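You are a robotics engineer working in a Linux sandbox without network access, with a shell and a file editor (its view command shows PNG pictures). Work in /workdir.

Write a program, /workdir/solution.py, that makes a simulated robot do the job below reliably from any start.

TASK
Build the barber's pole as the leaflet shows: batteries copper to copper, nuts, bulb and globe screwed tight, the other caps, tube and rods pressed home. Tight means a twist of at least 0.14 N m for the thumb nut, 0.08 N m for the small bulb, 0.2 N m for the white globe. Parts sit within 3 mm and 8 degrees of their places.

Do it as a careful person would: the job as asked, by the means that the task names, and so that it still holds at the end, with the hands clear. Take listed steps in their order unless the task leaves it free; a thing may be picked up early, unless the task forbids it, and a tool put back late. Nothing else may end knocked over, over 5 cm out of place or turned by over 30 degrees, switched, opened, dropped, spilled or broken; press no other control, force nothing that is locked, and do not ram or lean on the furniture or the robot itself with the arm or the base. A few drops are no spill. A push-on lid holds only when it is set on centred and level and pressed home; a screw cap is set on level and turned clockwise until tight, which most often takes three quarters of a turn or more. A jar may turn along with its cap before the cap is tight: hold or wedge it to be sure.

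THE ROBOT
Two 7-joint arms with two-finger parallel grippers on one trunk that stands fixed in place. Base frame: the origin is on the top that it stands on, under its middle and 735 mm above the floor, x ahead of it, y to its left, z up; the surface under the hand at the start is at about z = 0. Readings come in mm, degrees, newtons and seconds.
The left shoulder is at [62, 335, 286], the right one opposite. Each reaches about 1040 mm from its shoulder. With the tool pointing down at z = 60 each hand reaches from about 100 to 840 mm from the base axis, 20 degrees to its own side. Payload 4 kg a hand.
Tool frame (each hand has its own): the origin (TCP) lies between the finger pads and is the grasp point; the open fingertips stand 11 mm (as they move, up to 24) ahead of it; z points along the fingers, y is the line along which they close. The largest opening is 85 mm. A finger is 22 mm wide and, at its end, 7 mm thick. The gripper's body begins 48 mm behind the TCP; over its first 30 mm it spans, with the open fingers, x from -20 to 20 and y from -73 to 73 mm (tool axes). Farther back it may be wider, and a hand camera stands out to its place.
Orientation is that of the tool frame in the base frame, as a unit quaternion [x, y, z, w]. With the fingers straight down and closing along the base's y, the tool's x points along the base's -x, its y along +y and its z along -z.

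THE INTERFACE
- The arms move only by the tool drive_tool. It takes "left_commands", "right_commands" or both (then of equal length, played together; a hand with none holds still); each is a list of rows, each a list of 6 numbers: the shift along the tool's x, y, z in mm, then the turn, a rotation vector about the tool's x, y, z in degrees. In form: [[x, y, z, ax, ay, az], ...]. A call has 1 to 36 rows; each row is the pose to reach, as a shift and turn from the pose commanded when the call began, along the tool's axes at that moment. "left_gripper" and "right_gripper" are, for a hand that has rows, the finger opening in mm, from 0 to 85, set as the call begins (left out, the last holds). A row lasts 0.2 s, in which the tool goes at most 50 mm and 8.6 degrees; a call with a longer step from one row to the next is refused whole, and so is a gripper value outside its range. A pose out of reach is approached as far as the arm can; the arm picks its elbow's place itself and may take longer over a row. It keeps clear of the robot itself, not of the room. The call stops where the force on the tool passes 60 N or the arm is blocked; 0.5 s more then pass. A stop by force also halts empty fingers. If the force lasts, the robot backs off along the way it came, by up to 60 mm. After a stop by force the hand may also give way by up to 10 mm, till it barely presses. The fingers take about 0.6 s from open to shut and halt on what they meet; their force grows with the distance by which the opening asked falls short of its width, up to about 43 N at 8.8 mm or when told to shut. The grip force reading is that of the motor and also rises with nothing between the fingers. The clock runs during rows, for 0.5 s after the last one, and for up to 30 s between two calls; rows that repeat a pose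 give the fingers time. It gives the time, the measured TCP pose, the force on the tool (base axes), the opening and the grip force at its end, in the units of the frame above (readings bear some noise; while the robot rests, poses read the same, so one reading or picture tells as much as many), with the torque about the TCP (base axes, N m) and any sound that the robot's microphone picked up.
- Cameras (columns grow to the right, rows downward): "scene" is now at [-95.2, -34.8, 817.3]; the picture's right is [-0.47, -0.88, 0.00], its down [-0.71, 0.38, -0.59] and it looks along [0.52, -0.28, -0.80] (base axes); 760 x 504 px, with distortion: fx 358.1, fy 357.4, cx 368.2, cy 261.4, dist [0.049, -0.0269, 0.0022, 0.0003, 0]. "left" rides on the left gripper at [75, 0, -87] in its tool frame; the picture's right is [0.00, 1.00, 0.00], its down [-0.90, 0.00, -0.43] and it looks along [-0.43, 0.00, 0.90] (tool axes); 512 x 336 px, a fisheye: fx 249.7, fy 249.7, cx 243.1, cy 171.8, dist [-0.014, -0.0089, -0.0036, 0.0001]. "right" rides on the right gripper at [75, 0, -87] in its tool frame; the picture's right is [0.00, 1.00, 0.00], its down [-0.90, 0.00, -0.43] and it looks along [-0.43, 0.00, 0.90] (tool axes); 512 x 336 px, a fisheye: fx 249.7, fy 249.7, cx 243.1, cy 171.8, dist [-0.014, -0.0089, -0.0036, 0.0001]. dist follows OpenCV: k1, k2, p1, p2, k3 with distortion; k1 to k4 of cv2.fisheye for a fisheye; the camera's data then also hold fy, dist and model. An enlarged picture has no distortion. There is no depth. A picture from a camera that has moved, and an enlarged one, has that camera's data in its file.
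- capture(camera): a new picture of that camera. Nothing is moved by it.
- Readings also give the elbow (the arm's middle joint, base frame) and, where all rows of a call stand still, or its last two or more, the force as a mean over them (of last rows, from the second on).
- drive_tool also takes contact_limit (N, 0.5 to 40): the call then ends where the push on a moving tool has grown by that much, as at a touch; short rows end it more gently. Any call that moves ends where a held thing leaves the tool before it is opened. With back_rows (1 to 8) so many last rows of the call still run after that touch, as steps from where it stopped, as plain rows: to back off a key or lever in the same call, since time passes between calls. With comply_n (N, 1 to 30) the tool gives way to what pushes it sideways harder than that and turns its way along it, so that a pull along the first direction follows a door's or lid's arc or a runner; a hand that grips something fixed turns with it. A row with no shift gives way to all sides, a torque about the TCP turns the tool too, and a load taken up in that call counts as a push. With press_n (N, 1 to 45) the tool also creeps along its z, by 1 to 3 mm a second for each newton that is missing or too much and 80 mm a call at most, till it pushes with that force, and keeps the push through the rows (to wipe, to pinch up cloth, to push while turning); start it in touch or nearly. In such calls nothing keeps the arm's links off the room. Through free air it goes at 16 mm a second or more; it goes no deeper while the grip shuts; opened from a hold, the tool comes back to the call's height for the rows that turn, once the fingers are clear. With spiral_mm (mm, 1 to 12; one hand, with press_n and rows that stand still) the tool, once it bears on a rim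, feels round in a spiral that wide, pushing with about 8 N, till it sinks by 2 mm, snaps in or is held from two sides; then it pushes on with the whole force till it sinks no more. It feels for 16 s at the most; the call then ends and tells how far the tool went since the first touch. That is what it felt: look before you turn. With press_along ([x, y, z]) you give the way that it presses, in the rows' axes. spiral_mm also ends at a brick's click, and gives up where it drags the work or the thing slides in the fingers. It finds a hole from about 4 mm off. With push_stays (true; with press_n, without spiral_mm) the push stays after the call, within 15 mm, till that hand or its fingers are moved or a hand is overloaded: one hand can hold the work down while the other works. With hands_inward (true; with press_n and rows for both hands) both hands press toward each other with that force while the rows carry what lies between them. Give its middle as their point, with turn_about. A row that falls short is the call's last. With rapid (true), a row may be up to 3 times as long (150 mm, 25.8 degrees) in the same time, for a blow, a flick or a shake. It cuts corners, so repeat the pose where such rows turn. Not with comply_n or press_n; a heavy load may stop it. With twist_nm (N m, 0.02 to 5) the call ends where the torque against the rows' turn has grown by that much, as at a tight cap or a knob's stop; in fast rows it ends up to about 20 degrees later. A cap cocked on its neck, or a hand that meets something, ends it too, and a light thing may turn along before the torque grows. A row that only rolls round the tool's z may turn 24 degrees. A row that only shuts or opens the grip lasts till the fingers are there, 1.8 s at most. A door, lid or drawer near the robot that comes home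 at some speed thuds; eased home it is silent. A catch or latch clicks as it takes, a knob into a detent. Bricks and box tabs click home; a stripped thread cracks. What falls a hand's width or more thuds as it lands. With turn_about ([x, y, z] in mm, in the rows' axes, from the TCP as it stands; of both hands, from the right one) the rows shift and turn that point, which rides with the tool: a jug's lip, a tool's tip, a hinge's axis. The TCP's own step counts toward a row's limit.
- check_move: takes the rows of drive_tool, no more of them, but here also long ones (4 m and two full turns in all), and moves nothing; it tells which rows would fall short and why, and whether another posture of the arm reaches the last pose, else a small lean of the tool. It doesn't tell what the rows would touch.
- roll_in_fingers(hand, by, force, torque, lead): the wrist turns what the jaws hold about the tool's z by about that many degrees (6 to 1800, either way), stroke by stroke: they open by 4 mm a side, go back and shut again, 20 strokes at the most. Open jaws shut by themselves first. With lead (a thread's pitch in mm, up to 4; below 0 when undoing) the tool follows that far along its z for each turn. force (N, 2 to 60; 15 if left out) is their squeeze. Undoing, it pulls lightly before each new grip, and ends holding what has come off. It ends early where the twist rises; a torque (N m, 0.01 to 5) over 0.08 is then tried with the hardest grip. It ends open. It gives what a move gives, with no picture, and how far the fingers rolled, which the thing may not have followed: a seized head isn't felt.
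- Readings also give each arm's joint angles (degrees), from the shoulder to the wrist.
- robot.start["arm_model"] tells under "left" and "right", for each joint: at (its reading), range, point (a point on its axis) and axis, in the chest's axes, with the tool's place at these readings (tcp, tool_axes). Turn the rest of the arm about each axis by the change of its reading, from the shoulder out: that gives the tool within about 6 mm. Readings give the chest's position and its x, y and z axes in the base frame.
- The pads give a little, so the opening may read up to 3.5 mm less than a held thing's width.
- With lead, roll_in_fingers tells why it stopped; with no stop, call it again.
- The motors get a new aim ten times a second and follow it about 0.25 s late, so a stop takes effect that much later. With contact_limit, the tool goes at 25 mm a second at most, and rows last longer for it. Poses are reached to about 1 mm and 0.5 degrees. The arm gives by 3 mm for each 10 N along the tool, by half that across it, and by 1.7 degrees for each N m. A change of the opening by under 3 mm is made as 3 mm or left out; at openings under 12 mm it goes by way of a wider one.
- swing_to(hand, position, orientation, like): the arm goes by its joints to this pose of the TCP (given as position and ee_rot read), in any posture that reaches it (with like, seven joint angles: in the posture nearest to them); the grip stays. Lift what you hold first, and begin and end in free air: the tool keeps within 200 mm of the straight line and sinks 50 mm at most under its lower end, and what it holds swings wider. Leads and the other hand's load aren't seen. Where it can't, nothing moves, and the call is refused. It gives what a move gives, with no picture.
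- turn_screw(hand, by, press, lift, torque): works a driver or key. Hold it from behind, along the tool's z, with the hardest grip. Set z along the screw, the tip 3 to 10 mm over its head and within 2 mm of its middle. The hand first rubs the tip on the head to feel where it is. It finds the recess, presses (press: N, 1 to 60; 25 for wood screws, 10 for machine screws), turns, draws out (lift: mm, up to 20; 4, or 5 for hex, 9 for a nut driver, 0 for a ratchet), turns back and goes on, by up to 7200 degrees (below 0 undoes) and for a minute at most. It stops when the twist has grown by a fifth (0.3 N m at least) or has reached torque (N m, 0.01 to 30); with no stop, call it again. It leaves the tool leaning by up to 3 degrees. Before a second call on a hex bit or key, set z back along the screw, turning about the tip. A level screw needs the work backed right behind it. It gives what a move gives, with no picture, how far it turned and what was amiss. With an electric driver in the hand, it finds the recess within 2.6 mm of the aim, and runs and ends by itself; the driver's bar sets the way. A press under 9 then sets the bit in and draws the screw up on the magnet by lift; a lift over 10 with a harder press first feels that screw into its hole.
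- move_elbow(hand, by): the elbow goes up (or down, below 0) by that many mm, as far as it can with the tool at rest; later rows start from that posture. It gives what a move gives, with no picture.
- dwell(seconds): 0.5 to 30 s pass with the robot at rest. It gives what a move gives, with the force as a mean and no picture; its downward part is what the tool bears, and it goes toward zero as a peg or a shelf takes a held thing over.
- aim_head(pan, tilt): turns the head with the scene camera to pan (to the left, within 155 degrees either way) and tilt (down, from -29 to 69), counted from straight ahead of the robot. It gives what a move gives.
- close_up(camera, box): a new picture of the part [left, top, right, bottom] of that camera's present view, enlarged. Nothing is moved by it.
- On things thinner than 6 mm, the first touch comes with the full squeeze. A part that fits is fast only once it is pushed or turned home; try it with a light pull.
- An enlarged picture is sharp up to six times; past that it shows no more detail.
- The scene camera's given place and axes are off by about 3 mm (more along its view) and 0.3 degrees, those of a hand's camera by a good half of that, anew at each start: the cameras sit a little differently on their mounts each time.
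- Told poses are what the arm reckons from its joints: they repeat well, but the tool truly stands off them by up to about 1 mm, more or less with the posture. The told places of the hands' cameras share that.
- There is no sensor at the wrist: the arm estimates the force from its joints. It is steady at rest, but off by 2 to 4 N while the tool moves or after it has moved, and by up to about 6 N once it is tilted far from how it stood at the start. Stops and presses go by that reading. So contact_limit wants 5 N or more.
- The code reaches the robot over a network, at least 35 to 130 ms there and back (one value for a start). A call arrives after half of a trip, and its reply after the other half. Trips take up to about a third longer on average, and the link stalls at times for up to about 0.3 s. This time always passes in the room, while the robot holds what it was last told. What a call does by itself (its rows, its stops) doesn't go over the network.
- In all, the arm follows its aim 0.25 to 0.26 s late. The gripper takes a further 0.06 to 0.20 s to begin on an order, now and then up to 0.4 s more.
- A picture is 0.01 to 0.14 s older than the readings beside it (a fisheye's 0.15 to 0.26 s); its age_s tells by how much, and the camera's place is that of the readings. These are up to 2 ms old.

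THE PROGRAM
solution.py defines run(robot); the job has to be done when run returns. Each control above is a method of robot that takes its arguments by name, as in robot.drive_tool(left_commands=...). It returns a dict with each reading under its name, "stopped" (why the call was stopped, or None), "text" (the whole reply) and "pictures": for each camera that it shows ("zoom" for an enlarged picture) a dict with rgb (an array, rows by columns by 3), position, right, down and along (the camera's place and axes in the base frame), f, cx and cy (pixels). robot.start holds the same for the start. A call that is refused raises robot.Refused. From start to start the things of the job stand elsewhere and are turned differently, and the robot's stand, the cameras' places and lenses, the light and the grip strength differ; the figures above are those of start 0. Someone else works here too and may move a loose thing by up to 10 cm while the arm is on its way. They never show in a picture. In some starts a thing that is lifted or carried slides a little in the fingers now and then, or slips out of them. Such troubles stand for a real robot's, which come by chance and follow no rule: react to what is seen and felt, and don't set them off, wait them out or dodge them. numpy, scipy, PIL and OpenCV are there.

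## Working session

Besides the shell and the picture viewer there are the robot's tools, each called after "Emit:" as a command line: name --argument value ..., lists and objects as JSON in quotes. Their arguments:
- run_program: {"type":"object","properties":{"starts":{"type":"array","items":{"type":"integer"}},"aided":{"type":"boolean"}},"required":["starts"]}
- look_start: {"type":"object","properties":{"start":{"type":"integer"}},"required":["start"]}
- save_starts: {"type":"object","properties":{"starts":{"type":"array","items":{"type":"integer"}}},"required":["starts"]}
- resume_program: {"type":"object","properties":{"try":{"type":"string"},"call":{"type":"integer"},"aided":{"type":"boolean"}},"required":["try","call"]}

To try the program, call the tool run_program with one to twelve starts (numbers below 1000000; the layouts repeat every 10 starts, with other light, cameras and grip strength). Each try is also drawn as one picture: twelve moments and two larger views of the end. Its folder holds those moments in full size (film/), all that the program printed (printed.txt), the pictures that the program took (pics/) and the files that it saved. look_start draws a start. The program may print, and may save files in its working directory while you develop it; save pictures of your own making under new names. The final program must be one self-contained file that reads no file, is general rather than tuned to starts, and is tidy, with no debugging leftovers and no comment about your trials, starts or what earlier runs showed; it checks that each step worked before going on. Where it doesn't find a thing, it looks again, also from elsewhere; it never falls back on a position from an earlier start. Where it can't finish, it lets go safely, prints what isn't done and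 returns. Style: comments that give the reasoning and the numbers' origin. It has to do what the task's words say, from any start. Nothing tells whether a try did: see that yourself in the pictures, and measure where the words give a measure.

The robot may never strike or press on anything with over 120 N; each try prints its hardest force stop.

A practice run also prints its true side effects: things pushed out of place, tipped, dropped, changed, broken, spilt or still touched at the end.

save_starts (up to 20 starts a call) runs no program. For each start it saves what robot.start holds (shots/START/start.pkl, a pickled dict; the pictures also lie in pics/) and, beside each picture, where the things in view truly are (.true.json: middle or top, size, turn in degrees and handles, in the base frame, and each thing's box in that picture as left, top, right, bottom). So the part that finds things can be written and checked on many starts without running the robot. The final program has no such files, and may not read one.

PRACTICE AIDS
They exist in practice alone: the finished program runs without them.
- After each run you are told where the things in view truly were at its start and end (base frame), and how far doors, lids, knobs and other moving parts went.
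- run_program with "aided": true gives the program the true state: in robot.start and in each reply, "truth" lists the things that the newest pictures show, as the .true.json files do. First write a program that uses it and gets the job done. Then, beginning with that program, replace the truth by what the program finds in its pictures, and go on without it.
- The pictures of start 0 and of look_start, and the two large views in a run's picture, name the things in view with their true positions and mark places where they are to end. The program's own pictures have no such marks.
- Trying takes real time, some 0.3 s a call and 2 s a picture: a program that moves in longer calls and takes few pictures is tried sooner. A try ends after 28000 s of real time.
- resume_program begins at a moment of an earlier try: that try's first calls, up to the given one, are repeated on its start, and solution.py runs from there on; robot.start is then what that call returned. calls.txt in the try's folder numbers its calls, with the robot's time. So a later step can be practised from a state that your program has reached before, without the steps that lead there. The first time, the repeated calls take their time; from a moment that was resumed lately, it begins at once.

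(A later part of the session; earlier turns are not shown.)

```bash
cd /workdir; cat src/i_take.py; cat src/z_run.py dev/xlib.py
```

```text
# ----------------------------------------------------------------------------- handling things

class Handler(Finder):
    """Takes parts up, and sets them on their feet again if they have fallen."""

    def plan(self, thing, goal):
        """The best pair of tool poses: one that takes the thing, and one that has it at the goal.
        Nothing, if the hand has no room."""
        part, hold = thing.part, HOLDS[thing.part]
        points, boxes = self.obstacles(thing), hand_boxes(hold.open, hold.width) + hand_boxes(hold.width, hold.width)
        anyway = range(0, 360, 10)
        goals = [goal @ turn(z=yaw) for yaw in anyway] if part.period == 0 else [goal]
        roll, best = wrist_roll(self.arm.aim), (math.inf, None, None)

        def cost(pose, rise):
            if not (reachable(pose) and reachable(shift(z=rise) @ pose)):
                return math.inf
            lowest = min(carry(pose, [[x, 0, tip_reach(hold.width)] for x in (-11, 11)])[:, 2])
            gap = clearance([pose, shift(z=26) @ pose], boxes, points[points[:, 2] > lowest - 1])
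            return 100 / (gap + 0.1) ** 2 + 150 / (gap + 5) + (wrist_roll(pose) / 90) ** 2

        def blind(pose):        # the camera has to see a rod's lower end, so it stays outside the tube
            return part is ROD and goal[2, 3] > 20 and pose[:2, 0] @ (goal - self.built(COVER)[0].pose)[:2, 3] < 0

        for lean in (0, 8, -8, 16, -16, 24, -24, 32, -32):
            if best[0] < 3 * abs(lean) or abs(lean) > 16 and goal[2, 3] > 205:      # there the left hand is near
                break
            # Leaning lowers one corner of the fingertips, which are 22 mm wide.
            tips = shift(z=hold.tips + 11 * abs(math.sin(math.radians(lean))))
            tool = DOWN @ turn(y=lean) @ shift(x=-hold.aside, z=-tip_reach(hold.width))
            puts = None
            for grip in (tips @ turn(z=yaw) @ tool for yaw in hold.yaws or anyway):
                if puts is None or part.period:
                    puts = [(cost(at @ grip, 40), at @ grip) for at in goals if not blind(at @ grip)]
                taking, first = cost(thing.pose @ grip, 100), wrist_roll(thing.pose @ grip)
                for putting, put in puts:
                    total = taking + putting + 3 * abs(lean) + (abs(first - roll) + abs(wrist_roll(put) - first)) / 30
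                    if total < best[0]:
                        best = total, thing.pose @ grip, put
        if best[0] > 400:
            return None
        log(' plan %.0f' % best[0], 'lean %.0f' % np.linalg.norm(tilt_and_yaw(best[1])[0]), 'rolls %.0f %.0f' % (wrist_roll(best[1]), wrist_roll(best[2])))
        return best[1:]

    def planned(self, thing, goal):
        poses = self.plan(thing, goal)
        if not poses:
            raise Trouble(f"the hand cannot get at {thing}")
        return poses

    def close_on(self, thing, grasp):
        """Goes down round the thing and shuts the fingers."""
        arm, hold = self.arm, HOLDS[thing.part]
        if self.move(grasp, step=8, contact_limit=8) and arm.pose[2, 3] > grasp[2, 3] + 2.5:
            raise Trouble(f"the fingers met something on their way down to {thing}")
        if abs(arm.fingers(hold.shut) - hold.width) > 3.5:
            log('NOHOLD', arm.opening, arm.now['right_gripper_force'], snd(arm))
            raise Trouble(f"the fingers did not get hold of {thing}")
        thing.held = inv(arm.pose) @ thing.pose

    def take(self, thing, goal):
        """Picks the thing up.  Returns the goal, turned as suits the grip if the part is round."""
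        arm, part, hold = self.arm, thing.part, HOLDS[thing.part]
        grasp, put = self.planned(thing, goal)
        self.travel(backed(grasp, grasp[2, 3] + part.height - hold.tips + 18), grip=hold.open)
        view = self.eyes.picture(carry(thing.pose, [0, 0, part.level]), min(part.radius + 16, 70))
        pose, score = fit(view, part.bodies, thing.pose, frame=level(arm.pose), y=2, z=4)
        log(' still there %.2f' % score, (pose - thing.pose)[:3, 3].round(1))
        if score < 0.3 and not thing.astray:
            raise Trouble(f"{thing} is no longer where it was")
        self.close_on(thing, grasp)
        # The fingers bring the part's axis into the plane midway between them.
        held = thing.held
        x, y, z = carry(held, [0, 0, hold.tips + 8])
        thing.held = shift(x, 0, z) @ turn(x=math.degrees(math.atan(held[1, 2] / held[2, 2]))) @ shift(-x, -y, -z) @ held
        goal = put @ inv(grasp) @ thing.pose
        thing.seen = self.in_hand(thing, thing.held, 4)[0]
        self.move(shift(z=14 + part.rack[:, 2].max(initial=0) * (thing.pose[2, 3] > 2)) @ arm.aim, step=15)
        return goal

    def in_hand(self, thing, guess, reach):
        """The thing's pose in the tool's frame as the camera has it, and the fit's score.  Only
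        sideways and up or down is it free: the camera cannot tell its distance as finely."""
        tool, part = self.arm.pose, thing.part
        bodies, height = (ROD_TOP, 160) if part is ROD else (part.bodies, HOLDS[part].tips + 8)
        view = self.eyes.picture(carry(tool @ guess, [0, 0, height]), min(part.radius + 16, 70) + reach - 4)
        pose, score = fit(view, bodies, tool @ guess, frame=level(tool), y=1.5, z=reach)
        log(' in hand %.2f' % score, (inv(tool) @ pose - thing.held)[:3, 3].round(1), 'w', self.arm.opening)
        return inv(tool) @ pose, score

    def mind_slide(self, thing):
        """Compares the thing in the hand with how it looked when taken, which cancels the errors of
        shape and camera; a change under 2 mm is noise."""
        seen, score = self.in_hand(thing, thing.seen, 9)
        x, _, z = (seen - thing.seen)[:3, 3]
        if score > 0.35 and math.hypot(x, z) > 2:
            log(' SLID', round(x, 1), round(z, 1))
            thing.held, thing.seen = shift(x, 0, z) @ thing.held, seen

    def ease(self):
        """After a push the arm's aim lies deeper than the tool, by some 0.4 mm for each newton."""
        for _ in range(2):
            if self.arm.force[2] > 6:
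                self.arm.play([shift(z=0.4 * (self.arm.force[2] - 1)) @ self.arm.aim])
                self.arm.aim = self.arm.pose

    def let_go(self, thing):
        self.ease()
        rep(self.arm, thing.held, thing.pose, 'eased')
        thing.pose, thing.held = self.arm.pose @ thing.held, None
        self.arm.fingers(HOLDS[thing.part].width + 9)

    def set_down(self, thing, height):
        """Lowers the thing in the hand onto the table from about this height."""
        self.move(shift(z=-height - 2) @ self.arm.aim, step=2, contact_limit=5)
        self.let_go(thing)

    def turning(self, thing, pose, spare):
        """How the hand turns a toppled thing at this pose back by up to 90 degrees: its poses over
        the thing, at it, and on the way.  Nothing, if it has no room.  It sets out leaning by 54
        degrees with the camera on top and ends at 36 the other way, which keeps its body off the table."""
        part, hold = thing.part, HOLDS[thing.part]
        angle, reach = min(part.tilt, 90), tip_reach(hold.width)
        tips = [[x, 0, reach] for x in (-11, 11)]

        def leaning(lean, points, over):
            tool = pose @ shift(*part.grip) @ turn(y=lean) @ DOWN @ shift(z=6 - reach)
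            return shift(z=max(over - carry(tool, points)[:, 2].min(), 0)) @ tool

        grasp = leaning(0.6 * angle, tips, 1)
        held = inv(grasp) @ pose
        over = [shift(z=part.height + 15) @ leaning(lean, tips, 1) for lean in (0, 0.6 * angle)]
        way = [leaning(0.6 * angle - a, np.vstack([tips, carry(held, part.cloud)]), 8) for a in np.linspace(0, angle, 14)]
        poses = line(*over, 45)[3::2] + [grasp] + way[::3] + [way[-1] @ shift(z=-50)]
        if not all(limber(T, spare) for T in poses + over):
            return None
        points = self.obstacles(thing)
        gap = min(clearance(poses, hand_boxes(hold.open, hold.width), points), forearm_gap(grasp, points) - 10,
                  clearance([T @ held for T in way[::3]], [part.box], points))
        return (over, grasp, way) if gap > 4 + 8 * spare else None

    def turn_over(self, thing, over, grasp, way):
        arm, part = self.arm, thing.part
        self.travel(over[0], grip=HOLDS[part].open)
        try:
            self.move(over[1])
            jl(self.arm, 'leaning')
            self.close_on(thing, grasp)
            if self.after(arm.play(way + way[-1:])):
                raise Trouble(f"the hand was stopped while it turned {thing}")
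            jl(self.arm, 'turned')
            self.set_down(thing, 8)
        finally:        # nothing else is planned for a hand that leans so far
            thing.held, back = None, arm.aim @ shift(z=-50)
            arm.fingers(HOLDS[part].open)
            arm.go(back, level(shift(z=max(thing.kind.height + 50 - back[2, 3], 0)) @ back), step=25)
        thing.part = thing.kind if part.tilt < 180 else next(other for other in TOPPLED if other.kind is thing.kind)
        thing.pose = upright(*carry(thing.pose, part.grip)[:2], 0, tilt_and_yaw(grasp)[1])

    def clearings(self, thing):
        """Poses on the table that leave room all round the thing, the nearest first."""
        points = self.obstacles(thing)
        for spot in sorted(self.spots, key=lambda spot: np.linalg.norm(spot - thing.pose[:3, 3])):
            if np.linalg.norm(points[:, :2] - spot[:2], axis=1).min() > thing.part.box[1][1] + 35:
                for yaw in range(0, 360, 20):
                    pose = upright(*spot, yaw)
                    if clearance([pose], [thing.part.box], points) > 30:
                        yield pose

    def set_aside(self, thing, then=lambda pose: True):
        """Puts the thing in a clearing that suits what is to be done with it then."""
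        for pose in self.clearings(thing):
            if self.carried:
                goal = pose if reachable(pose @ inv(thing.held)) else None
            else:
                goal = self.take(thing, pose) if then(pose) and self.plan(thing, pose) else None
            if goal is not None:
                log(' aside to', goal[:2, 3].round(), round(yaw_of(goal)))
                self.travel(shift(z=14) @ goal @ inv(thing.held))
                self.set_down(thing, 14)
                self.move(backed(self.arm.aim, thing.part.height + 45))
                thing.pose, thing.astray = goal, True
                return
        raise Trouble(f"there is no room on the table for {thing}")

    def set_up(self, thing, goal):
        """Finds a thing that has gone astray, and sees to it that it stands where it can be taken to the goal."""
        for _ in range(7):
            self.find(thing)
            if thing.flipped and thing.part is thing.kind:
                thing.part, thing.flipped = UPSIDE_DOWN[thing.kind], False
            # The height was seen to a millimetre or two.  What is off a floor by more is propped on something.
            floor = min(self.guesses(thing, thing.pose[:3, 3], 0), key=lambda guess: abs(guess[1] - thing.pose[2, 3]))[1]
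            flat = abs(thing.pose[2, 3] - floor) < 3 and thing.pose[2, 2] > 0.997
            if flat:
                thing.pose = upright(*thing.pose[:2, 3], floor, yaw_of(thing.pose))
            if thing.part is thing.kind:
                if flat and self.plan(thing, nearest(goal, thing.part, yaw_of(thing.pose))):
                    thing.astray = False
                    return
                self.set_aside(thing, lambda pose: abs(wrap(yaw_of(pose) - yaw_of(goal))) <= 10)
                continue
            thing.fallen = True
            yaws = range(0, 360, 20) if thing.part.round else [0]
            ways = (self.turning(thing, thing.pose @ turn(z=yaw), 0) for yaw in yaws if flat and not floor)
            way = next(filter(None, ways), None)
            if way:
                self.turn_over(thing, *way)
            else:
                self.set_aside(thing, lambda pose: self.turning(thing, pose, 1))
        raise Trouble(f"{thing} does not stay on its feet")


def run(robot):
    builder, todo = Builder(robot), list(SEATS)
    try:
        builder.get_ready()
        while todo:
            builder.step(todo[0])
            todo.pop(0)
    except Trouble as trouble:
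        print(f"Given up: {trouble}.  Not in place: {', '.join(seat.part.name for seat in todo)}.")
    else:
        print("A rod or the tube may not be pressed home." if builder.arm.loose else "The pole is built.")
    builder.withdraw()


import pickle, json, time
class Counted:
    def __init__(s, robot):
        s._r=robot; s.n=0; s.start=robot.start; s.Refused=robot.Refused
        if 'right' not in s.start.get('pictures',{}):
            s.start=dict(s.start); s.start['pictures']=s.capture(camera='right')['pictures']
    def __getattr__(s, k):
        f=getattr(s._r,k)
        def g(**kw):
            r=f(**kw); s.n+=1; return r
        return g
def keep(v,name):
    pickle.dump(dict(position=v.told[:3,3], right=v.told[:3,0], down=v.told[:3,1], along=v.told[:3,2], f=v.focal, cx=v.centre[0], cy=v.centre[1], rgb=v.rgb),open(name+'.pkl','wb'))
LOG=open('log.txt','w')
def log(*a): print(*a,file=LOG,flush=True)
def tru(a,name,near=None):
    ts=[t for t in a.now.get('truth',[]) if name in t['name']]
    if near is not None: ts=sorted(ts,key=lambda t:np.hypot(t['centre'][0]-near[0,3],t['centre'][1]-near[1,3]))[:1]
    return ' '.join('T(%d %d z%d y%d t%d)'%(*t['centre'][:2],t['foot_top_z'][0],t['yaw'],t['tilt']) for t in ts)
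def snd(a): return [l for l in a.now['text'].split('\n') if not l.startswith(('left_','right_','chest','head','clock','right joints','left joints'))]
NAMES={KNOB:'switch cap',DISC:'disc',DRUM:'drum',TUBE:'tube',ROD:'rod',PLATE:'crown',HOLDER:'holder',BULB:'bulb',GLOBE:'globe',FINIAL:'finial',SIGN:'sign',NUT:'nut',COVER:'cover',MOTOR:'motor',BATTERY:'battery'}
def rep(a,held,goal,label):
    n=a.now; s=' | '.join(s.replace('the right tool went since the first touch','went').replace('(right hand)','')[:64] for s in snd(a) if 'changed by as much' not in s)
    log(' ',label,'#%d'%a.robot.n,(a.pose@held-goal)[:3,3].round(1),'F%.0f'%n['right_contact_force'][2],tru(a,rep.name,goal),s)
rep.name='zz'

def zoomtruth(b,thing):
    if thing.part is NUT: return
    r=b.arm.robot.close_up(camera='right',box=[215,150,275,215])
    log('    Z',' '.join('%s(%d %d z%d y%d t%d)'%(t['name'].split()[-1],*t['centre'][:2],t['foot_top_z'][0],t['yaw'],t['tilt']) for t in r.get('truth',[])), '|', ' '.join('%s(y%d t%d)'%(t['name'].split()[-1],t['yaw'],t['tilt']) for t in b.arm.now.get('truth',[]) if 'rod' in t['name'] or 'tube' in t['name']))

class Top:
    """experiment helpers for the top of the pole"""
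    def __init__(s,robot):
        s.b=Builder(Counted(robot)); s.arm=s.b.arm; s.place=s.arm.pose[:3,3].copy()
    def T(s,name):
        return next((t for t in s.arm.now.get('truth',[]) if name in t['name']),None)
    def st(s,tag):
        arm=s.arm; n=arm.now; ts=n.get('truth',[])
        log(tag,'#%d'%arm.robot.n,'Tz %.2f'%n['right_ft_torque'][2],'F %.0f %.0f %.0f'%tuple(arm.force),'p %.1f %.1f %.1f'%tuple(arm.pose[:3,3]-s.place),'w',arm.opening,'g',n['right_gripper_force'],
            'rods',*['%d'%t['tilt'] for t in ts if 'rod' in t['name']],
            ' '.join('%s(y%d t%d z%d)'%(t['name'].split()[-1][:2],t['yaw'],t['tilt'],t['foot_top_z'][0]) for t in ts if any(k in t['name'] for k in ('tube','crown','holder','bulb','globe')) and t['centre'][2]>100),n.get('heard',''),n['stopped'] or '',n.get('fingers rolled',''))
    def turnby(s,a,grip=None,dz=0,per=12,**kw):
        arm=s.arm; x,y,z=carry(inv(arm.aim),s.place+[0,0,dz]); k=math.ceil(abs(a)/per)
        rows=[[x,y,z,0,0,0]]*(2 if grip is not None else 0)+[[x,y,z,0,0,a*min(i+1,k)/k] for i in range(k+1)]
        arm.call('drive_tool',right_commands=rows,**({'right_gripper':grip} if grip is not None else {}),**kw)
    def repress(s,top,opening,forces=(12,18,25,32)):
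        """top: z of the spot"""
        arm=s.arm; arm.fingers(opening); back=arm.aim
        tool=upright(*s.place[:2],top,tilt_and_yaw(arm.aim)[1])@DOWN@shift(0,0,-tip_reach(0))
        arm.go(shift(z=20)@tool); arm.fingers(0); arm.go(shift(z=-4)@tool,step=3,contact_limit=6); s.st('  touch')
        for f in forces:
            s.b.press(f,rows=5); s.st('  press%d'%f)
        arm.go(shift(z=20)@tool,step=10); arm.fingers(opening); arm.go(back); arm.heard=''
def pure(s,a,grip=None,per=23.5,still=1,**kw):
    k=math.ceil(abs(a)/per)
    rows=[[0,0,0,0,0,0]]*(3 if grip is not None else 0)+[[0,0,0,0,0,a*min(i+1,k)/k] for i in range(k+still)]
    s.arm.call('drive_tool',right_commands=rows,**({'right_gripper':grip} if grip is not None else {}),**kw)
def side(s,P,bodies,h,half,screens=()):
    arm=s.arm; v=s.b.eyes.picture(carry(P,[0,0,h]),half); tool=arm.pose
    p,sc=fit(v,bodies,P,frame=level(tool),y=2.5,z=2,x=1.5,screens=screens)
    return carry(inv(tool),carry(p,[0,0,h])),sc,tool
def swing_of(arm):
    w=carry(arm.pose,[0,0,-WRIST_BACK])-SHOULDER; e=np.array(arm.now['right_elbow'])-SHOULDER
    w/=np.linalg.norm(w); up=np.array([0,0,1.])-w[2]*w; up/=np.linalg.norm(up)
    return math.degrees(math.atan2(e@np.cross(up,w),e@up))
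def jl(arm,tag=''):
    log(' J',tag,'#%d'%arm.robot.n,*np.int32(arm.pose[:3,3]),'roll %.0f'%wrist_roll(arm.pose),'swing %.0f'%swing_of(arm),'j',*np.int32(arm.now['right_joint angles']),'e',*np.int32(arm.now['right_elbow']),arm.now['stopped'] or '')
def top(arm,tag):
    n=arm.now; ts=n.get('truth',[])
    log(' ',tag,'#%d'%arm.robot.n,'Tz %.2f'%n['right_ft_torque'][2],'F %.0f %.0f %.0f'%tuple(arm.force),'p %.1f %.1f %.1f'%tuple(arm.pose[:3,3]),'w',arm.opening,'g',n['right_gripper_force'],'L %.0f %.0f %.0f T%.2f'%(*n['left_contact_force'],n['left_ft_torque'][2]),
        ' '.join('%s(y%d t%d z%d)'%(t['name'].split()[-1][:2],t['yaw'],t['tilt'],t['foot_top_z'][0]) for t in ts if any(k in t['name'] for k in ('tube','crown','holder','bulb','globe','finial')) and t['centre'][2]>100),n.get('heard',''),n['stopped'] or '')
def restore(robot,upto,foot=(435.6,-247.9,140.4),loose={GLOBE:(255,4,0),FINIAL:(338,58,0),SIGN:(215,138,126)},mount=(1.74,0.1,1.41,0.06,0.06,0.09)):
    b=Builder(Counted(robot)); b.eyes.mount=CAMERA@moving(*mount)
    f=Thing(FOOT,upright(*foot[:2],0,foot[2])); f.built=True; b.things=[f]
    for seat in SEATS[:upto]:
        t=Thing(seat.part,b.built(seat.support)[0].pose@seat.place); t.built=t.seated=True; b.things.append(t)
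    for p,(x,y,w) in loose.items():
        if not b.built(p): b.things.append(Thing(p,upright(x,y,p.rest,w)))
    return b
def lt(arm,tag,goal):
    n=arm.now; d=inv(goal)@arm.pose_of('left')
    log('  L',tag,'#%d'%arm.robot.n,'off',d[:3,3].round(1),rotvec(d).round(1),'F %.0f %.0f %.0f'%tuple(n['left_contact_force']),'T %.2f %.2f %.2f'%tuple(n['left_ft_torque']),'w',n['left_grip_width'],'j',*np.int32(n['left_joint angles']),n.get('heard',''),n['stopped'] or '')
```

```bash
cd /workdir; cat src/j_build.py
```

```text
# ----------------------------------------------------------------------------- building

# Where a part is tried, from its measured place: the tightest fit takes it from 0.7 mm off.
PECKS = [(radius * math.cos(a), radius * math.sin(a)) for radius, count in ((0, 1), (1.2, 6), (2.4, 10))
         for a in np.linspace(0, 2 * np.pi, count, endpoint=False)]


class Misfit(Trouble):
    """The part does not fit as it should."""


class Builder(Handler):
    """Puts each part in its place."""

    def over(self, thing, goal):
        """How high the thing in the hand still stands over its goal."""
        return (self.arm.pose @ thing.held)[2, 3] - goal[2, 3]

    def steer(self, rod, seat, goal):
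        """A rod pivots in the fingers, and half a degree puts its end beside the socket.  From
        14 mm up, its end shows well against the socket's dark bore.  Returns the socket's pose."""
        arm, grip = self.arm, HOLDS[ROD].tips + 12
        for _ in range(4):
            tool = arm.pose
            view = self.eyes.picture(carry(goal, [0, 0, seat.rim]), 25)
            pose = tool @ rod.held
            goal, clear = fit(view, [post(8.3, 0, 9.5, bore=5.2)], goal, x=4, y=4,
                              screens=[post(5.8, 0, 160).moved(inv(goal) @ pose)])
            # The near edge of the bore looks like the rod's end: search short of it first.
            tries = [fit(view, [post(5, 0, 6)], tool @ shift(x=x) @ rod.held, frame=tool, screens=[post(5.8, 5, 160)], x=reach, y=3)
                     for x, reach in ((-2.5, 5.5), (6, 3))]
            end, score = tries[0] if tries[0][1] > 0.4 else max(tries, key=lambda entry: entry[1])
            x, y, _ = (inv(pose) @ end)[:3, 3]
            log(' steer %.2f %.2f' % (clear, score), (inv(tool) @ end - rod.held)[:2, 3].round(1), (end - goal)[:2, 3].round(1))
            if min(clear, score) < 0.25:
                raise Trouble("the rod's end or its socket does not show")
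            rod.held = rod.held @ shift(z=grip) @ turn(math.degrees(y / grip), math.degrees(-x / grip)) @ shift(z=-grip)
            arm.aim = tool
            if apart(end, goal) < 2 and math.hypot(x, y) < 1.5:
                break
            self.move(shift(z=seat.rim + 14) @ goal @ inv(rod.held), settle=True)
        return goal

    def press(self, force, rows=6, **options):
        return self.after(self.arm.play([self.arm.aim] * rows, **self.arm.pushing(force), **options))

    def check_work(self, seat):
        """Looks past the part in the hand whether the work still stands where it was measured."""
        base = self.base_of(seat)
        view = self.eyes.picture(carry(base.pose, [0, 0, base.part.level]), base.part.radius + 12)
        pose, score = fit(view, base.part.bodies, base.pose, screens=self.screens(base.pose, base), x=5, y=5)
        log(' work %.2f' % score, (pose - base.pose)[:2, 3].round(1))
        if score < 0.25 or apart(pose, base.pose) > 3:
            raise Trouble("the work has been moved")

    def set_on(self, thing, seat, goal):
        """Brings the thing over its goal and lowers it till it bears there.  If it comes to stand on
        the rim, it feels its way in; where that would bend the work or shift the thing in the
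        fingers, it is set down again in rings round the place instead.  Returns the goal."""
        self.mind_slide(thing)
        if thing.part is not COVER:     # the cover hides it all
            self.check_work(seat)
        for x, y in PECKS[:3 if seat.feels else 5 if thing.part is ROD else None]:
            if thing.part is ROD:
                if self.over(thing, goal) < seat.rim + 10:
                    self.move(shift(z=seat.rim + 14) @ goal @ inv(thing.held), step=15, settle=True)
                goal = self.steer(thing, seat, goal)
                x, y = x / 2, y / 2
            tool = goal @ shift(x, y) @ inv(thing.held)
            if self.over(thing, goal) > seat.clear + 8 > seat.rim + 8:
                self.move(shift(z=seat.clear + 5) @ tool, shift(z=seat.rim + 5) @ tool, step=5, contact_limit=8)
            elif self.over(thing, goal) > seat.rim + 8:
                self.move(shift(z=seat.rim + 5) @ tool)
            else:
                self.move(shift(z=seat.rim + 4 - self.over(thing, goal)) @ self.arm.aim, shift(z=seat.rim + 4) @ tool)
            self.move(shift(z=seat.rests - 2.5) @ tool, step=2, contact_limit=6)
            rep(self.arm, thing.held, goal, 'touch')
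            for _ in range(2 * seat.feels):
                if self.over(thing, goal) > seat.rests + 2.5:
                    self.press(10, rows=3, spiral_mm=4)
                    rep(self.arm, thing.held, goal, 'spiral')
            if thing.part is NUT and thing.fallen and self.over(thing, goal) < seat.rests - 2.2:
                raise Misfit(f"{thing} slides over the thread")
            if self.over(thing, goal) < seat.rests + 2.5:
                return goal
            self.ease()
        raise Misfit(f"{thing} does not go into its place")

    def push_home(self, thing, goal):
        """Push fits take up to 24 N, and the force reads up to 6 N off."""
        arm, before = self.arm, self.arm.loose
        arm.loose += 1
        for force in (16, 24, 32):
            self.press(force)
            rep(arm, thing.held, goal, 'press%d' % force)
            if not arm.loose or arm.loose <= before and force > 20:
                return
        if self.over(thing, goal) > 0.5:
            arm.loose = before
            raise Misfit(f"{thing} does not snap in")

    def press_on(self, spot, yaw):
        """Pushes down on a spot with the end of one of the shut fingers."""
        arm, before = self.arm, self.arm.loose
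        tool = upright(*spot, yaw) @ DOWN @ shift(0, 3.5, -tip_reach(0))
        self.travel(shift(z=12) @ tool, grip=0)
        self.move(shift(z=-3) @ tool, step=3, contact_limit=6)
        rep(arm, inv(tool), np.eye(4), 'on')
        for force in (18, 26):
            if arm.loose >= before:
                self.press(force, rows=4)
                rep(arm, inv(tool), np.eye(4), 'again%d' % force)
        self.move(shift(z=25) @ tool, step=10)

    def mend(self):
        """Presses home what has popped: each rod by its tip, and the tube through the plate."""
        plate = self.built(PLATE)[0].pose
        spots = [(side, 46 + 5 * bool(self.built(GLOBE)), 19) for side in range(45, 360, 90)] + [(side, 51, 12) for side in (0, 180)]
        for side, radius, z in spots * 2:
            if self.arm.loose:
                spot, yaw = carry(plate @ turn(z=side), [radius, 0, z]), yaw_of(plate) + side
                self.press_on(spot, min(yaw, yaw + 180, key=lambda yaw: abs(wrist_roll(upright(*spot, yaw) @ DOWN))))

    def free_rolls(self, tool, thing):
        """The widest range of the wrist's roll in which the hand touches nothing round this pose."""
        hold, points = HOLDS[thing.part], self.obstacles(thing)
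        points = points[points[:, 2] > tool[2, 3] - tip_reach(hold.width)]
        boxes, rolls = hand_boxes(hold.width + 9, hold.width), range(-140, 141, 10)
        clear = [clearance([tool @ turn(z=wrist_roll(tool) - roll)], boxes, points) > 4 for roll in rolls]
        runs = [[roll for roll, _ in run] for free, run in itertools.groupby(zip(rolls, clear), lambda pair: pair[1]) if free]
        widest = max(runs, key=len, default=[0])
        if len(widest) < 5:
            raise Trouble(f"there is no room to turn {thing}")
        return widest[0], widest[-1]

    def around(self, thing, height):
        """Sets the open hand upright round a thing that stands this high over its goal."""
        hold = HOLDS[thing.part]
        tool = upright(*thing.pose[:3, 3]) @ shift(z=hold.tips + height) @ DOWN @ shift(z=-tip_reach(hold.width))
        self.move(tool @ turn(z=wrist_roll(tool) - wrist_roll(self.arm.aim)), grip=hold.width + 9)

    def tighten_nut(self, nut, seat, afresh):
        """Turns a nut down from where it rests on its thread, till it is tight."""
        arm, hold = self.arm, HOLDS[NUT]
        pitch, turns, twist = seat.thread
        self.around(nut, seat.rests * afresh)
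        tool = arm.pose
        low, high = self.free_rolls(tool, nut)
        log(' rolls', low, high)
        if afresh:      # long strokes with a hard grip are quick
            quick = (turns - 0.3) * 360
            strokes = math.ceil(quick / (high - low))
            for _ in range(strokes):
                arm.roll(wrist_roll(arm.pose) - (low + high + quick / strokes) / 2, grip=hold.width + 9)
                arm.roll(quick / strokes, grip=hold.shut, pitch=pitch)
            rep(arm, inv(tool) @ nut.pose, nut.pose, 'turned')
        arm.roll(wrist_roll(arm.pose) - min(high, (low + high) / 2 + 60), grip=hold.width + 9)
        for _ in range(4):
            stopped = arm.call("roll_in_fingers", hand="right", by=330, force=12, torque=twist, lead=pitch)
            rep(arm, inv(tool) @ nut.pose, nut.pose, 'roll t%.0f' % arm.now['clock'])
            # A rub can raise the twist once.  Tight is what then hardly turns on, but for the give of the pads.
            if stopped and "torque" in stopped and arm.now["fingers rolled"] < 25:
                return
        raise Misfit(f"{nut} does not come tight")

    def centre(self, thing):
        """Brings the open hand onto the plate's axis.  The rods spring out of their sockets if
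        the plate is pushed aside by 1.1 mm, and the arm goes to 0.5 mm only by chance."""
        arm, plate = self.arm, self.built(PLATE)[0]
        for _ in range(4):
            view = self.eyes.picture(carry(plate.pose, [0, 0, 20]), 62)
            screens = self.screens(plate.pose, plate) + [body.moved(inv(plate.pose) @ shift(z=4) @ thing.pose) for body in thing.part.bodies]
            pose, score = fit(view, PLATE.bodies, plate.pose, screens=screens, x=2.5, y=2.5, z=1.5, az=3)
            x, y = (pose - arm.pose)[:2, 3]
            log('  centre %.2f' % score, '%.2f %.2f' % (x, y), (pose - plate.pose)[:3, 3].round(2), '%.1f' % wrap(yaw_of(pose) - yaw_of(plate.pose)))
            if score < 0.25 or math.hypot(x, y) < 0.5:
                return
            arm.play([shift(0.7 * x, 0.7 * y) @ arm.aim] * 4)

    @contextlib.contextmanager
    def steadied(self):
        """The left hand pinches the plate's rim between two rods.  Flat on flat, it takes the plate
        as it stands; and it comes 1 mm low, so that it bears down on the rods rather than pulls."""
        left, plate = self.left, self.built(PLATE)[0]

        def stations(side, skew):
            rim = carry(plate.pose @ turn(z=side), [48, 0, 8.5])
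            heading = wrap(yaw_of(plate.pose) + side + 180 + skew)
            return [left.station_at(rim, heading, tip_reach(5) - depth) for depth in (11, -16)]

        def room(side, skew):       # to the elbow's full bend, and from the wrist to the robot's column
            wrists = [(station[1], carry(left.pose_at(station), [0, 0, -WRIST_BACK])) for station in stations(side, skew)]
            return min(min(reach - 235, 420 - reach, wrist[0] - 40, 40) for reach, wrist in wrists) - abs(skew) / 2

        pinch, ready = stations(*max(itertools.product(range(0, 360, 90), range(-24, 25, 3)), key=lambda way: room(*way)))
        beside = ready + (12, 0, 0, 27)
        log(' steady', pinch.round(), ready.round())
        try:
            if left.go(beside, left_gripper=26) or left.go(ready, step=20, contact_limit=10) or left.go(pinch, step=5, contact_limit=8):
                raise Trouble("the left hand was stopped on its way to the plate")
            lt(self.arm, 'at pinch', left.pose_at(pinch))
            left.fingers(0)
            lt(self.arm, 'pinched', left.pose_at(pinch))
            yield
        finally:
            lt(self.arm, 'held', left.pose_at(pinch))
            left.fingers(26)
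            lt(self.arm, 'opened', left.pose_at(pinch))
            for station, step in ((ready, 10), (beside, 30), (left.PARKED, 40)):
                left.go(station, step)

    def tighten_on_top(self, thing, seat, afresh):
        """Runs a thing on the pole's top down with a light grip.  The rest goes in small steps with
        a firm one, since in a long stroke the tool wanders by a millimetre, and the globe's twist
        grows by 0.08 N m a degree.  The lamp holder turns along at 0.06 N m; pressed onto the
        plate with 15 N, it holds up to 0.2 N m."""
        arm, hold, bulb = self.arm, HOLDS[thing.part], thing.part is BULB
        pitch, turns, twist = seat.thread
        self.around(thing, seat.rests * afresh)
        quick = turns * 360 - 18
        strokes = math.ceil(quick / 250) * afresh
        for _ in range(strokes):
            arm.roll(wrist_roll(arm.pose) - quick / strokes / 2, grip=hold.width + 9)
            self.centre(thing)
            arm.roll(quick / strokes, grip=hold.width - (2.8 if bulb else 4.5), pitch=pitch)
            top(arm, 'stroke')
        for _ in range(4):
            arm.roll(wrist_roll(arm.pose) - 30, grip=hold.width + 9)
            idle = np.mean([arm.nudge(1) for _ in range(8)])
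            self.centre(thing)
            arm.fingers(hold.width - 10)
            if bulb:
                self.press(15, rows=3)
                arm.play([arm.aim @ turn(z=angle) for angle in range(5, 46, 5)], **arm.pushing(15))
            felt = []
            while len(felt) < (10 if bulb else 45) and (len(felt) < 3 or np.mean(felt[-3:]) < twist):
                felt.append((arm.nudge(3, **arm.pushing(15)) if bulb else arm.nudge(1)) - idle)
            top(arm, 'idle %.2f felt %s' % (idle, np.round(felt[-8:], 2)) + str(len(felt)))
            self.ease()
            arm.fingers(hold.width + 9)
            if np.mean(felt[-3:]) >= twist:
                return
        raise Trouble(f"{thing} does not come tight")

    def inspect(self, thing):
        """Draws back, and looks whether the thing sits at its goal."""
        arm, part, goal = self.arm, thing.part, thing.pose
        self.move(backed(arm.aim, goal[2, 3] + part.height + 45), settle=True)
        view = self.eyes.picture(carry(goal, [0, 0, max(part.height - 20, part.height / 2)]), part.radius + 20)
        pose, score = fit(view, part.bodies, goal, frame=level(arm.pose), screens=self.screens(goal, thing), y=2, z=9)
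        log(' inspect %.2f' % score, (pose - goal)[:3, 3].round(1), tru(arm, rep.name, goal), arm.loose)
        if score < 0.3 or pose[2, 3] > goal[2, 3] + 3.5:
            thing.seated = False
            raise Trouble(f"{thing} does not sit in its place")

    def fetch(self, thing, seat):
        """Measures the seat and brings the thing over it.  Returns its goal."""
        if self.carried:
            yaw = yaw_of(thing.pose)
            goal = self.sight(seat, tilt_and_yaw(self.arm.aim)[1])
            goal = nearest(goal, thing.part, yaw) if thing.part.period else upright(*goal[:3, 3], yaw)
        else:
            goal = self.built(seat.support)[0].pose @ seat.place
            if thing.astray:
                self.set_up(thing, goal)
            goal = nearest(goal, thing.part, yaw_of(thing.pose))
            grasp, put = self.planned(thing, goal)
            goal = nearest(self.sight(seat, tilt_and_yaw(put)[1]), thing.part, yaw_of(goal))
            self.locate(thing, tilt_and_yaw(grasp)[1])
            goal = self.take(thing, goal)
        thing.homes[1:] = [shift(z=seat.rests) @ goal]
        self.travel(shift(z=seat.clear + 14) @ goal @ inv(thing.held))
        return goal

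    def mount(self, thing, seat):
        afresh = not thing.seated
        goal = self.fetch(thing, seat) if afresh else thing.pose
        with self.steadied() if seat.on_top else contextlib.nullcontext():
            if afresh:
                goal = self.set_on(thing, seat, goal)
                if seat.snaps:
                    self.push_home(thing, goal)
                self.let_go(thing)
                thing.pose, thing.seated = goal, True
            if seat.thread:
                (self.tighten_on_top if seat.on_top else self.tighten_nut)(thing, seat, afresh)
        self.inspect(thing)
        thing.built = True
        if self.built(PLATE):
            self.mend()

    def regroup(self, thing, seat, trouble):
        """Gets the hand clear after a trouble.  A part that has fallen and then does not fit is
        taken to be upside down."""
        flip = isinstance(trouble, Misfit) and thing.fallen and thing.kind in UPSIDE_DOWN
        self.ease()
        if not self.carried:
            self.arm.fingers(max(HOLDS[thing.part].open + 6, self.arm.opening))
            thing.seated = thing.seated and not flip
            thing.astray = not thing.seated
        self.after(self.arm.go(shift(z=seat.rim + 8 if self.carried else 40) @ self.arm.aim, step=20))
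        thing.flipped = thing.flipped or flip
        if self.carried and (thing.flipped or thing.astray):
            self.set_aside(thing)

    def step(self, seat):
        """One step of the leaflet.  A slip is no fault of the way it was tried, and counts for less."""
        thing = min((thing for thing in self.things if thing.kind is seat.part and not thing.built),
                    key=lambda thing: apart(thing.pose, self.built(FOOT)[0].pose))
        rep.name = NAMES[thing.kind]
        patience, last = 10, None
        while patience > 0 and not thing.built:
            log('==', SEATS.index(seat), thing, '#%d t%.0f' % (self.arm.robot.n, self.arm.now['clock']))
            try:
                if last:
                    self.regroup(thing, seat, last)
                self.mount(thing, seat)
            except Trouble as trouble:
                log('TROUBLE', trouble, thing.pose[:3, 3].round(), tru(self.arm, rep.name, thing.pose))
                print(f"{trouble}.")
                patience, last = patience - (1 if isinstance(trouble, Lost) else 3), trouble
        if not thing.built:
            raise Trouble(f"{thing} could not be put in its place")

    def get_ready(self):
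        arm = self.arm
        self.left.set_out()
        arm.go(backed(arm.aim, 400))
        arm.swing(self.survey_pose(*self.SURVEY[0]))
        self.take_stock()
        foot, cover = (next(thing for thing in self.things if thing.part is part) for part in (FOOT, COVER))
        foot.pose, foot.built = nearest(foot.pose, FOOT, yaw_of(cover.pose)), True      # the foot is the same both ways round
        self.map_table(foot)
        self.calibrate(foot)

    def withdraw(self):
        """Sets down what the hand still holds, and takes the hand away."""
        with contextlib.suppress(Trouble):
            self.ease()
            if self.carried:
                self.set_aside(self.carried)
        with contextlib.suppress(Trouble):
            self.arm.fingers(max(self.arm.opening, 40))
            self.travel(self.survey_pose(*self.SURVEY[1]))
```

Emit:
run_program --starts '[65,62,64]' --aided true

```text
start 65: the program ran to its end; ended at 1050 s after 457 calls; force stops 0; side effects: none; picture: runs/048_start65/film.png
truly, at the start (base frame, mm): iron pole foot middle [480.0, -215.0, 30.0], turned 134.0 degrees; gear motor middle [644.0, -173.0, 24.0], turned 170.0 degrees; round battery middle [759.0, -495.0, 19.0], turned 131.0 degrees; round battery middle [798.0, -461.0, 19.0], turned 131.0 degrees; red pole cover middle [607.0, -406.0, 23.0], turned 126.0 degrees; striped drum middle [305.0, -330.0, 70.0], turned 125.0 degrees; open sign middle [104.0, 40.0, 25.0], turned 158.0 degrees; thumb nut middle [681.0, -255.0, 7.0], turned 144.0 degrees; thumb nut middle [722.0, -214.0, 7.0], turned 123.0 degrees; ribbed switch cap middle [270.0, 125.0, 8.0], turned 160.0 degrees; drive disc middle [730.0, -326.0, 15.0], turned 174.0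 degrees; clear tube middle [265.0, -243.0, 80.0], turned 149.0 degrees; guard rod middle [164.0, -161.0, 92.0], turned 131.0 degrees; guard rod middle [138.0, -131.0, 92.0], turned 131.0 degrees; guard rod middle [112.0, -101.0, 92.0], turned 131.0 degrees; guard rod middle [86.0, -70.0, 92.0], turned 131.0 degrees
truly, at the end (base frame, mm): iron pole foot middle [480.0, -215.0, 30.0], turned 133.0 degrees; gear motor middle [480.0, -215.0, 36.0], turned 133.0 degrees; round battery middle [510.0, -187.0, 25.0], turned -47.0 degrees; round battery middle [756.0, -431.0, 18.0], turned 135.0 degrees; red pole cover middle [480.0, -215.0, 37.0], turned 133.0 degrees; striped drum middle [590.0, -494.0, 20.0], turned -15.0 degrees; open sign middle [104.0, 40.0, 25.0], turned 158.0 degrees; thumb nut middle [524.0, -262.0, 53.0], turned 125.0 degrees; thumb nut middle [436.0, -169.0, 53.0], turned 92.0 degrees; ribbed switch cap middle [434.0, -259.0, 54.0], turned 104.0 degrees; drive disc middle [480.0, -215.0, 66.0], turned -172.0 degrees; clear tube middle [575.0, -304.0, 80.0], turned -175.0 degrees; guard rod middle [164.0, -161.0, 92.0], turned 131.0 degrees; guard rod middle [138.0, -131.0, 92.0], turned 131.0 degrees; guard rod middle [112.0, -101.0, 92.0], turned 131.0 degrees; guard rod middle [86.0, -70.0, 92.0], turned 131.0 degrees
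the battery slipped out of the fingers.
the battery is nowhere to be seen.
the battery is nowhere to be seen.
the battery is nowhere to be seen.
the drive disc is no longer where it was.
the arm fell short of its goal.
the arm fell short of its goal.
the arm fell short of its goal.
the arm fell short of its goal.
trouble the clear tube could not be put in its place

start 62: the program ran to its end; ended at 763 s after 383 calls; force stops 0; side effects: none; picture: runs/048_start62/film.png
truly, at the start (base frame, mm): iron pole foot middle [416.0, -204.0, 30.0], turned 128.0 degrees; gear motor middle [612.0, -236.0, 24.0], turned 131.0 degrees; round battery middle [635.0, -534.0, 19.0], turned 132.0 degrees; round battery middle [674.0, -499.0, 19.0], turned 132.0 degrees; red pole cover middle [556.0, -360.0, 23.0], turned 129.0 degrees; striped drum middle [263.0, -141.0, 70.0], turned 141.0 degrees; open sign middle [145.0, 96.0, 25.0], turned 127.0 degrees; thumb nut middle [600.0, -135.0, 7.0], turned 118.0 degrees; thumb nut middle [674.0, -192.0, 7.0], turned 142.0 degrees; ribbed switch cap middle [312.0, 192.0, 8.0], turned 158.0 degrees; drive disc middle [816.0, -346.0, 15.0], turned 152.0 degrees; clear tube middle [190.0, -42.0, 80.0], turned 138.0 degrees; guard rod middle [154.0, -156.0, 92.0], turned 131.0 degrees; guard rod middle [127.0, -125.0, 92.0], turned 131.0 degrees; guard rod middle [101.0, -95.0, 92.0], turned 131.0 degrees; guard rod middle [75.0, -65.0, 92.0], turned 131.0 degrees
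truly, at the end (base frame, mm): iron pole foot middle [416.0, -204.0, 30.0], turned 128.0 degrees; gear motor middle [613.0, -233.0, 24.0], turned 130.0 degrees; round battery middle [635.0, -534.0, 19.0], turned 132.0 degrees; round battery middle [674.0, -499.0, 19.0], turned 132.0 degrees; red pole cover middle [417.0, -204.0, 37.0], turned 127.0 degrees; striped drum middle [263.0, -141.0, 70.0], turned 141.0 degrees; open sign middle [145.0, 96.0, 25.0], turned 127.0 degrees; thumb nut middle [586.0, -160.0, 10.0], turned 15.0 degrees; thumb nut middle [674.0, -192.0, 7.0], turned 142.0 degrees; ribbed switch cap middle [696.0, -424.0, 9.0], turned 112.0 degrees; drive disc middle [488.0, -25.0, 15.0], turned -75.0 degrees; clear tube middle [603.0, -377.0, 30.0], turned 113.0 degrees; guard rod middle [154.0, -156.0, 92.0], turned 131.0 degrees; guard rod middle [127.0, -125.0, 92.0], turned 131.0 degrees; guard rod middle [101.0, -95.0, 92.0], turned 131.0 degrees; guard rod middle [75.0, -65.0, 92.0], turned 131.0 degrees

start 64: the program ran to its end; ended at 645 s after 312 calls; force stops 0; side effects: none; picture: runs/048_start64/film.png
truly, at the start (base frame, mm): iron pole foot middle [412.0, -197.0, 30.0], turned 141.0 degrees; gear motor middle [552.0, -117.0, 24.0], turned 124.0 degrees; round battery middle [656.0, -542.0, 19.0], turned 130.0 degrees; round battery middle [696.0, -509.0, 19.0], turned 130.0 degrees; red pole cover middle [543.0, -394.0, 23.0], turned 126.0 degrees; striped drum middle [258.0, -115.0, 70.0], turned 129.0 degrees; open sign middle [216.0, 158.0, 25.0], turned 135.0 degrees; thumb nut middle [678.0, -180.0, 7.0], turned 127.0 degrees; thumb nut middle [714.0, -379.0, 7.0], turned 112.0 degrees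; ribbed switch cap middle [279.0, 202.0, 8.0], turned 139.0 degrees; drive disc middle [752.0, -327.0, 15.0], turned 170.0 degrees; clear tube middle [171.0, -139.0, 80.0], turned 123.0 degrees; guard rod middle [180.0, -17.0, 92.0], turned 129.0 degrees; guard rod middle [155.0, 14.0, 92.0], turned 129.0 degrees; guard rod middle [130.0, 46.0, 92.0], turned 129.0 degrees; guard rod middle [105.0, 77.0, 92.0], turned 129.0 degrees
truly, at the end (base frame, mm): iron pole foot middle [412.0, -197.0, 30.0], turned 141.0 degrees; gear motor middle [546.0, -155.0, 24.0], turned 10.0 degrees; round battery middle [656.0, -542.0, 19.0], turned 130.0 degrees; round battery middle [696.0, -509.0, 19.0], turned 130.0 degrees; red pole cover middle [412.0, -197.0, 37.0], turned 141.0 degrees; striped drum middle [559.0, -304.0, 20.0], turned 84.0 degrees; open sign middle [664.0, -412.0, 20.0], turned -100.0 degrees; thumb nut middle [678.0, -180.0, 7.0], turned 127.0 degrees; thumb nut middle [714.0, -379.0, 7.0], turned 112.0 degrees; ribbed switch cap middle [279.0, 202.0, 8.0], turned 139.0 degrees; drive disc middle [752.0, -327.0, 15.0], turned 170.0 degrees; clear tube middle [171.0, -139.0, 80.0], turned 123.0 degrees; guard rod middle [580.0, -168.0, 5.0], turned 151.0 degrees; guard rod middle [509.0, -165.0, 5.0], turned 174.0 degrees; guard rod middle [189.0, -183.0, 5.0], turned -42.0 degrees; guard rod middle [307.0, -286.0, 86.0], turned 77.0 degrees
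```

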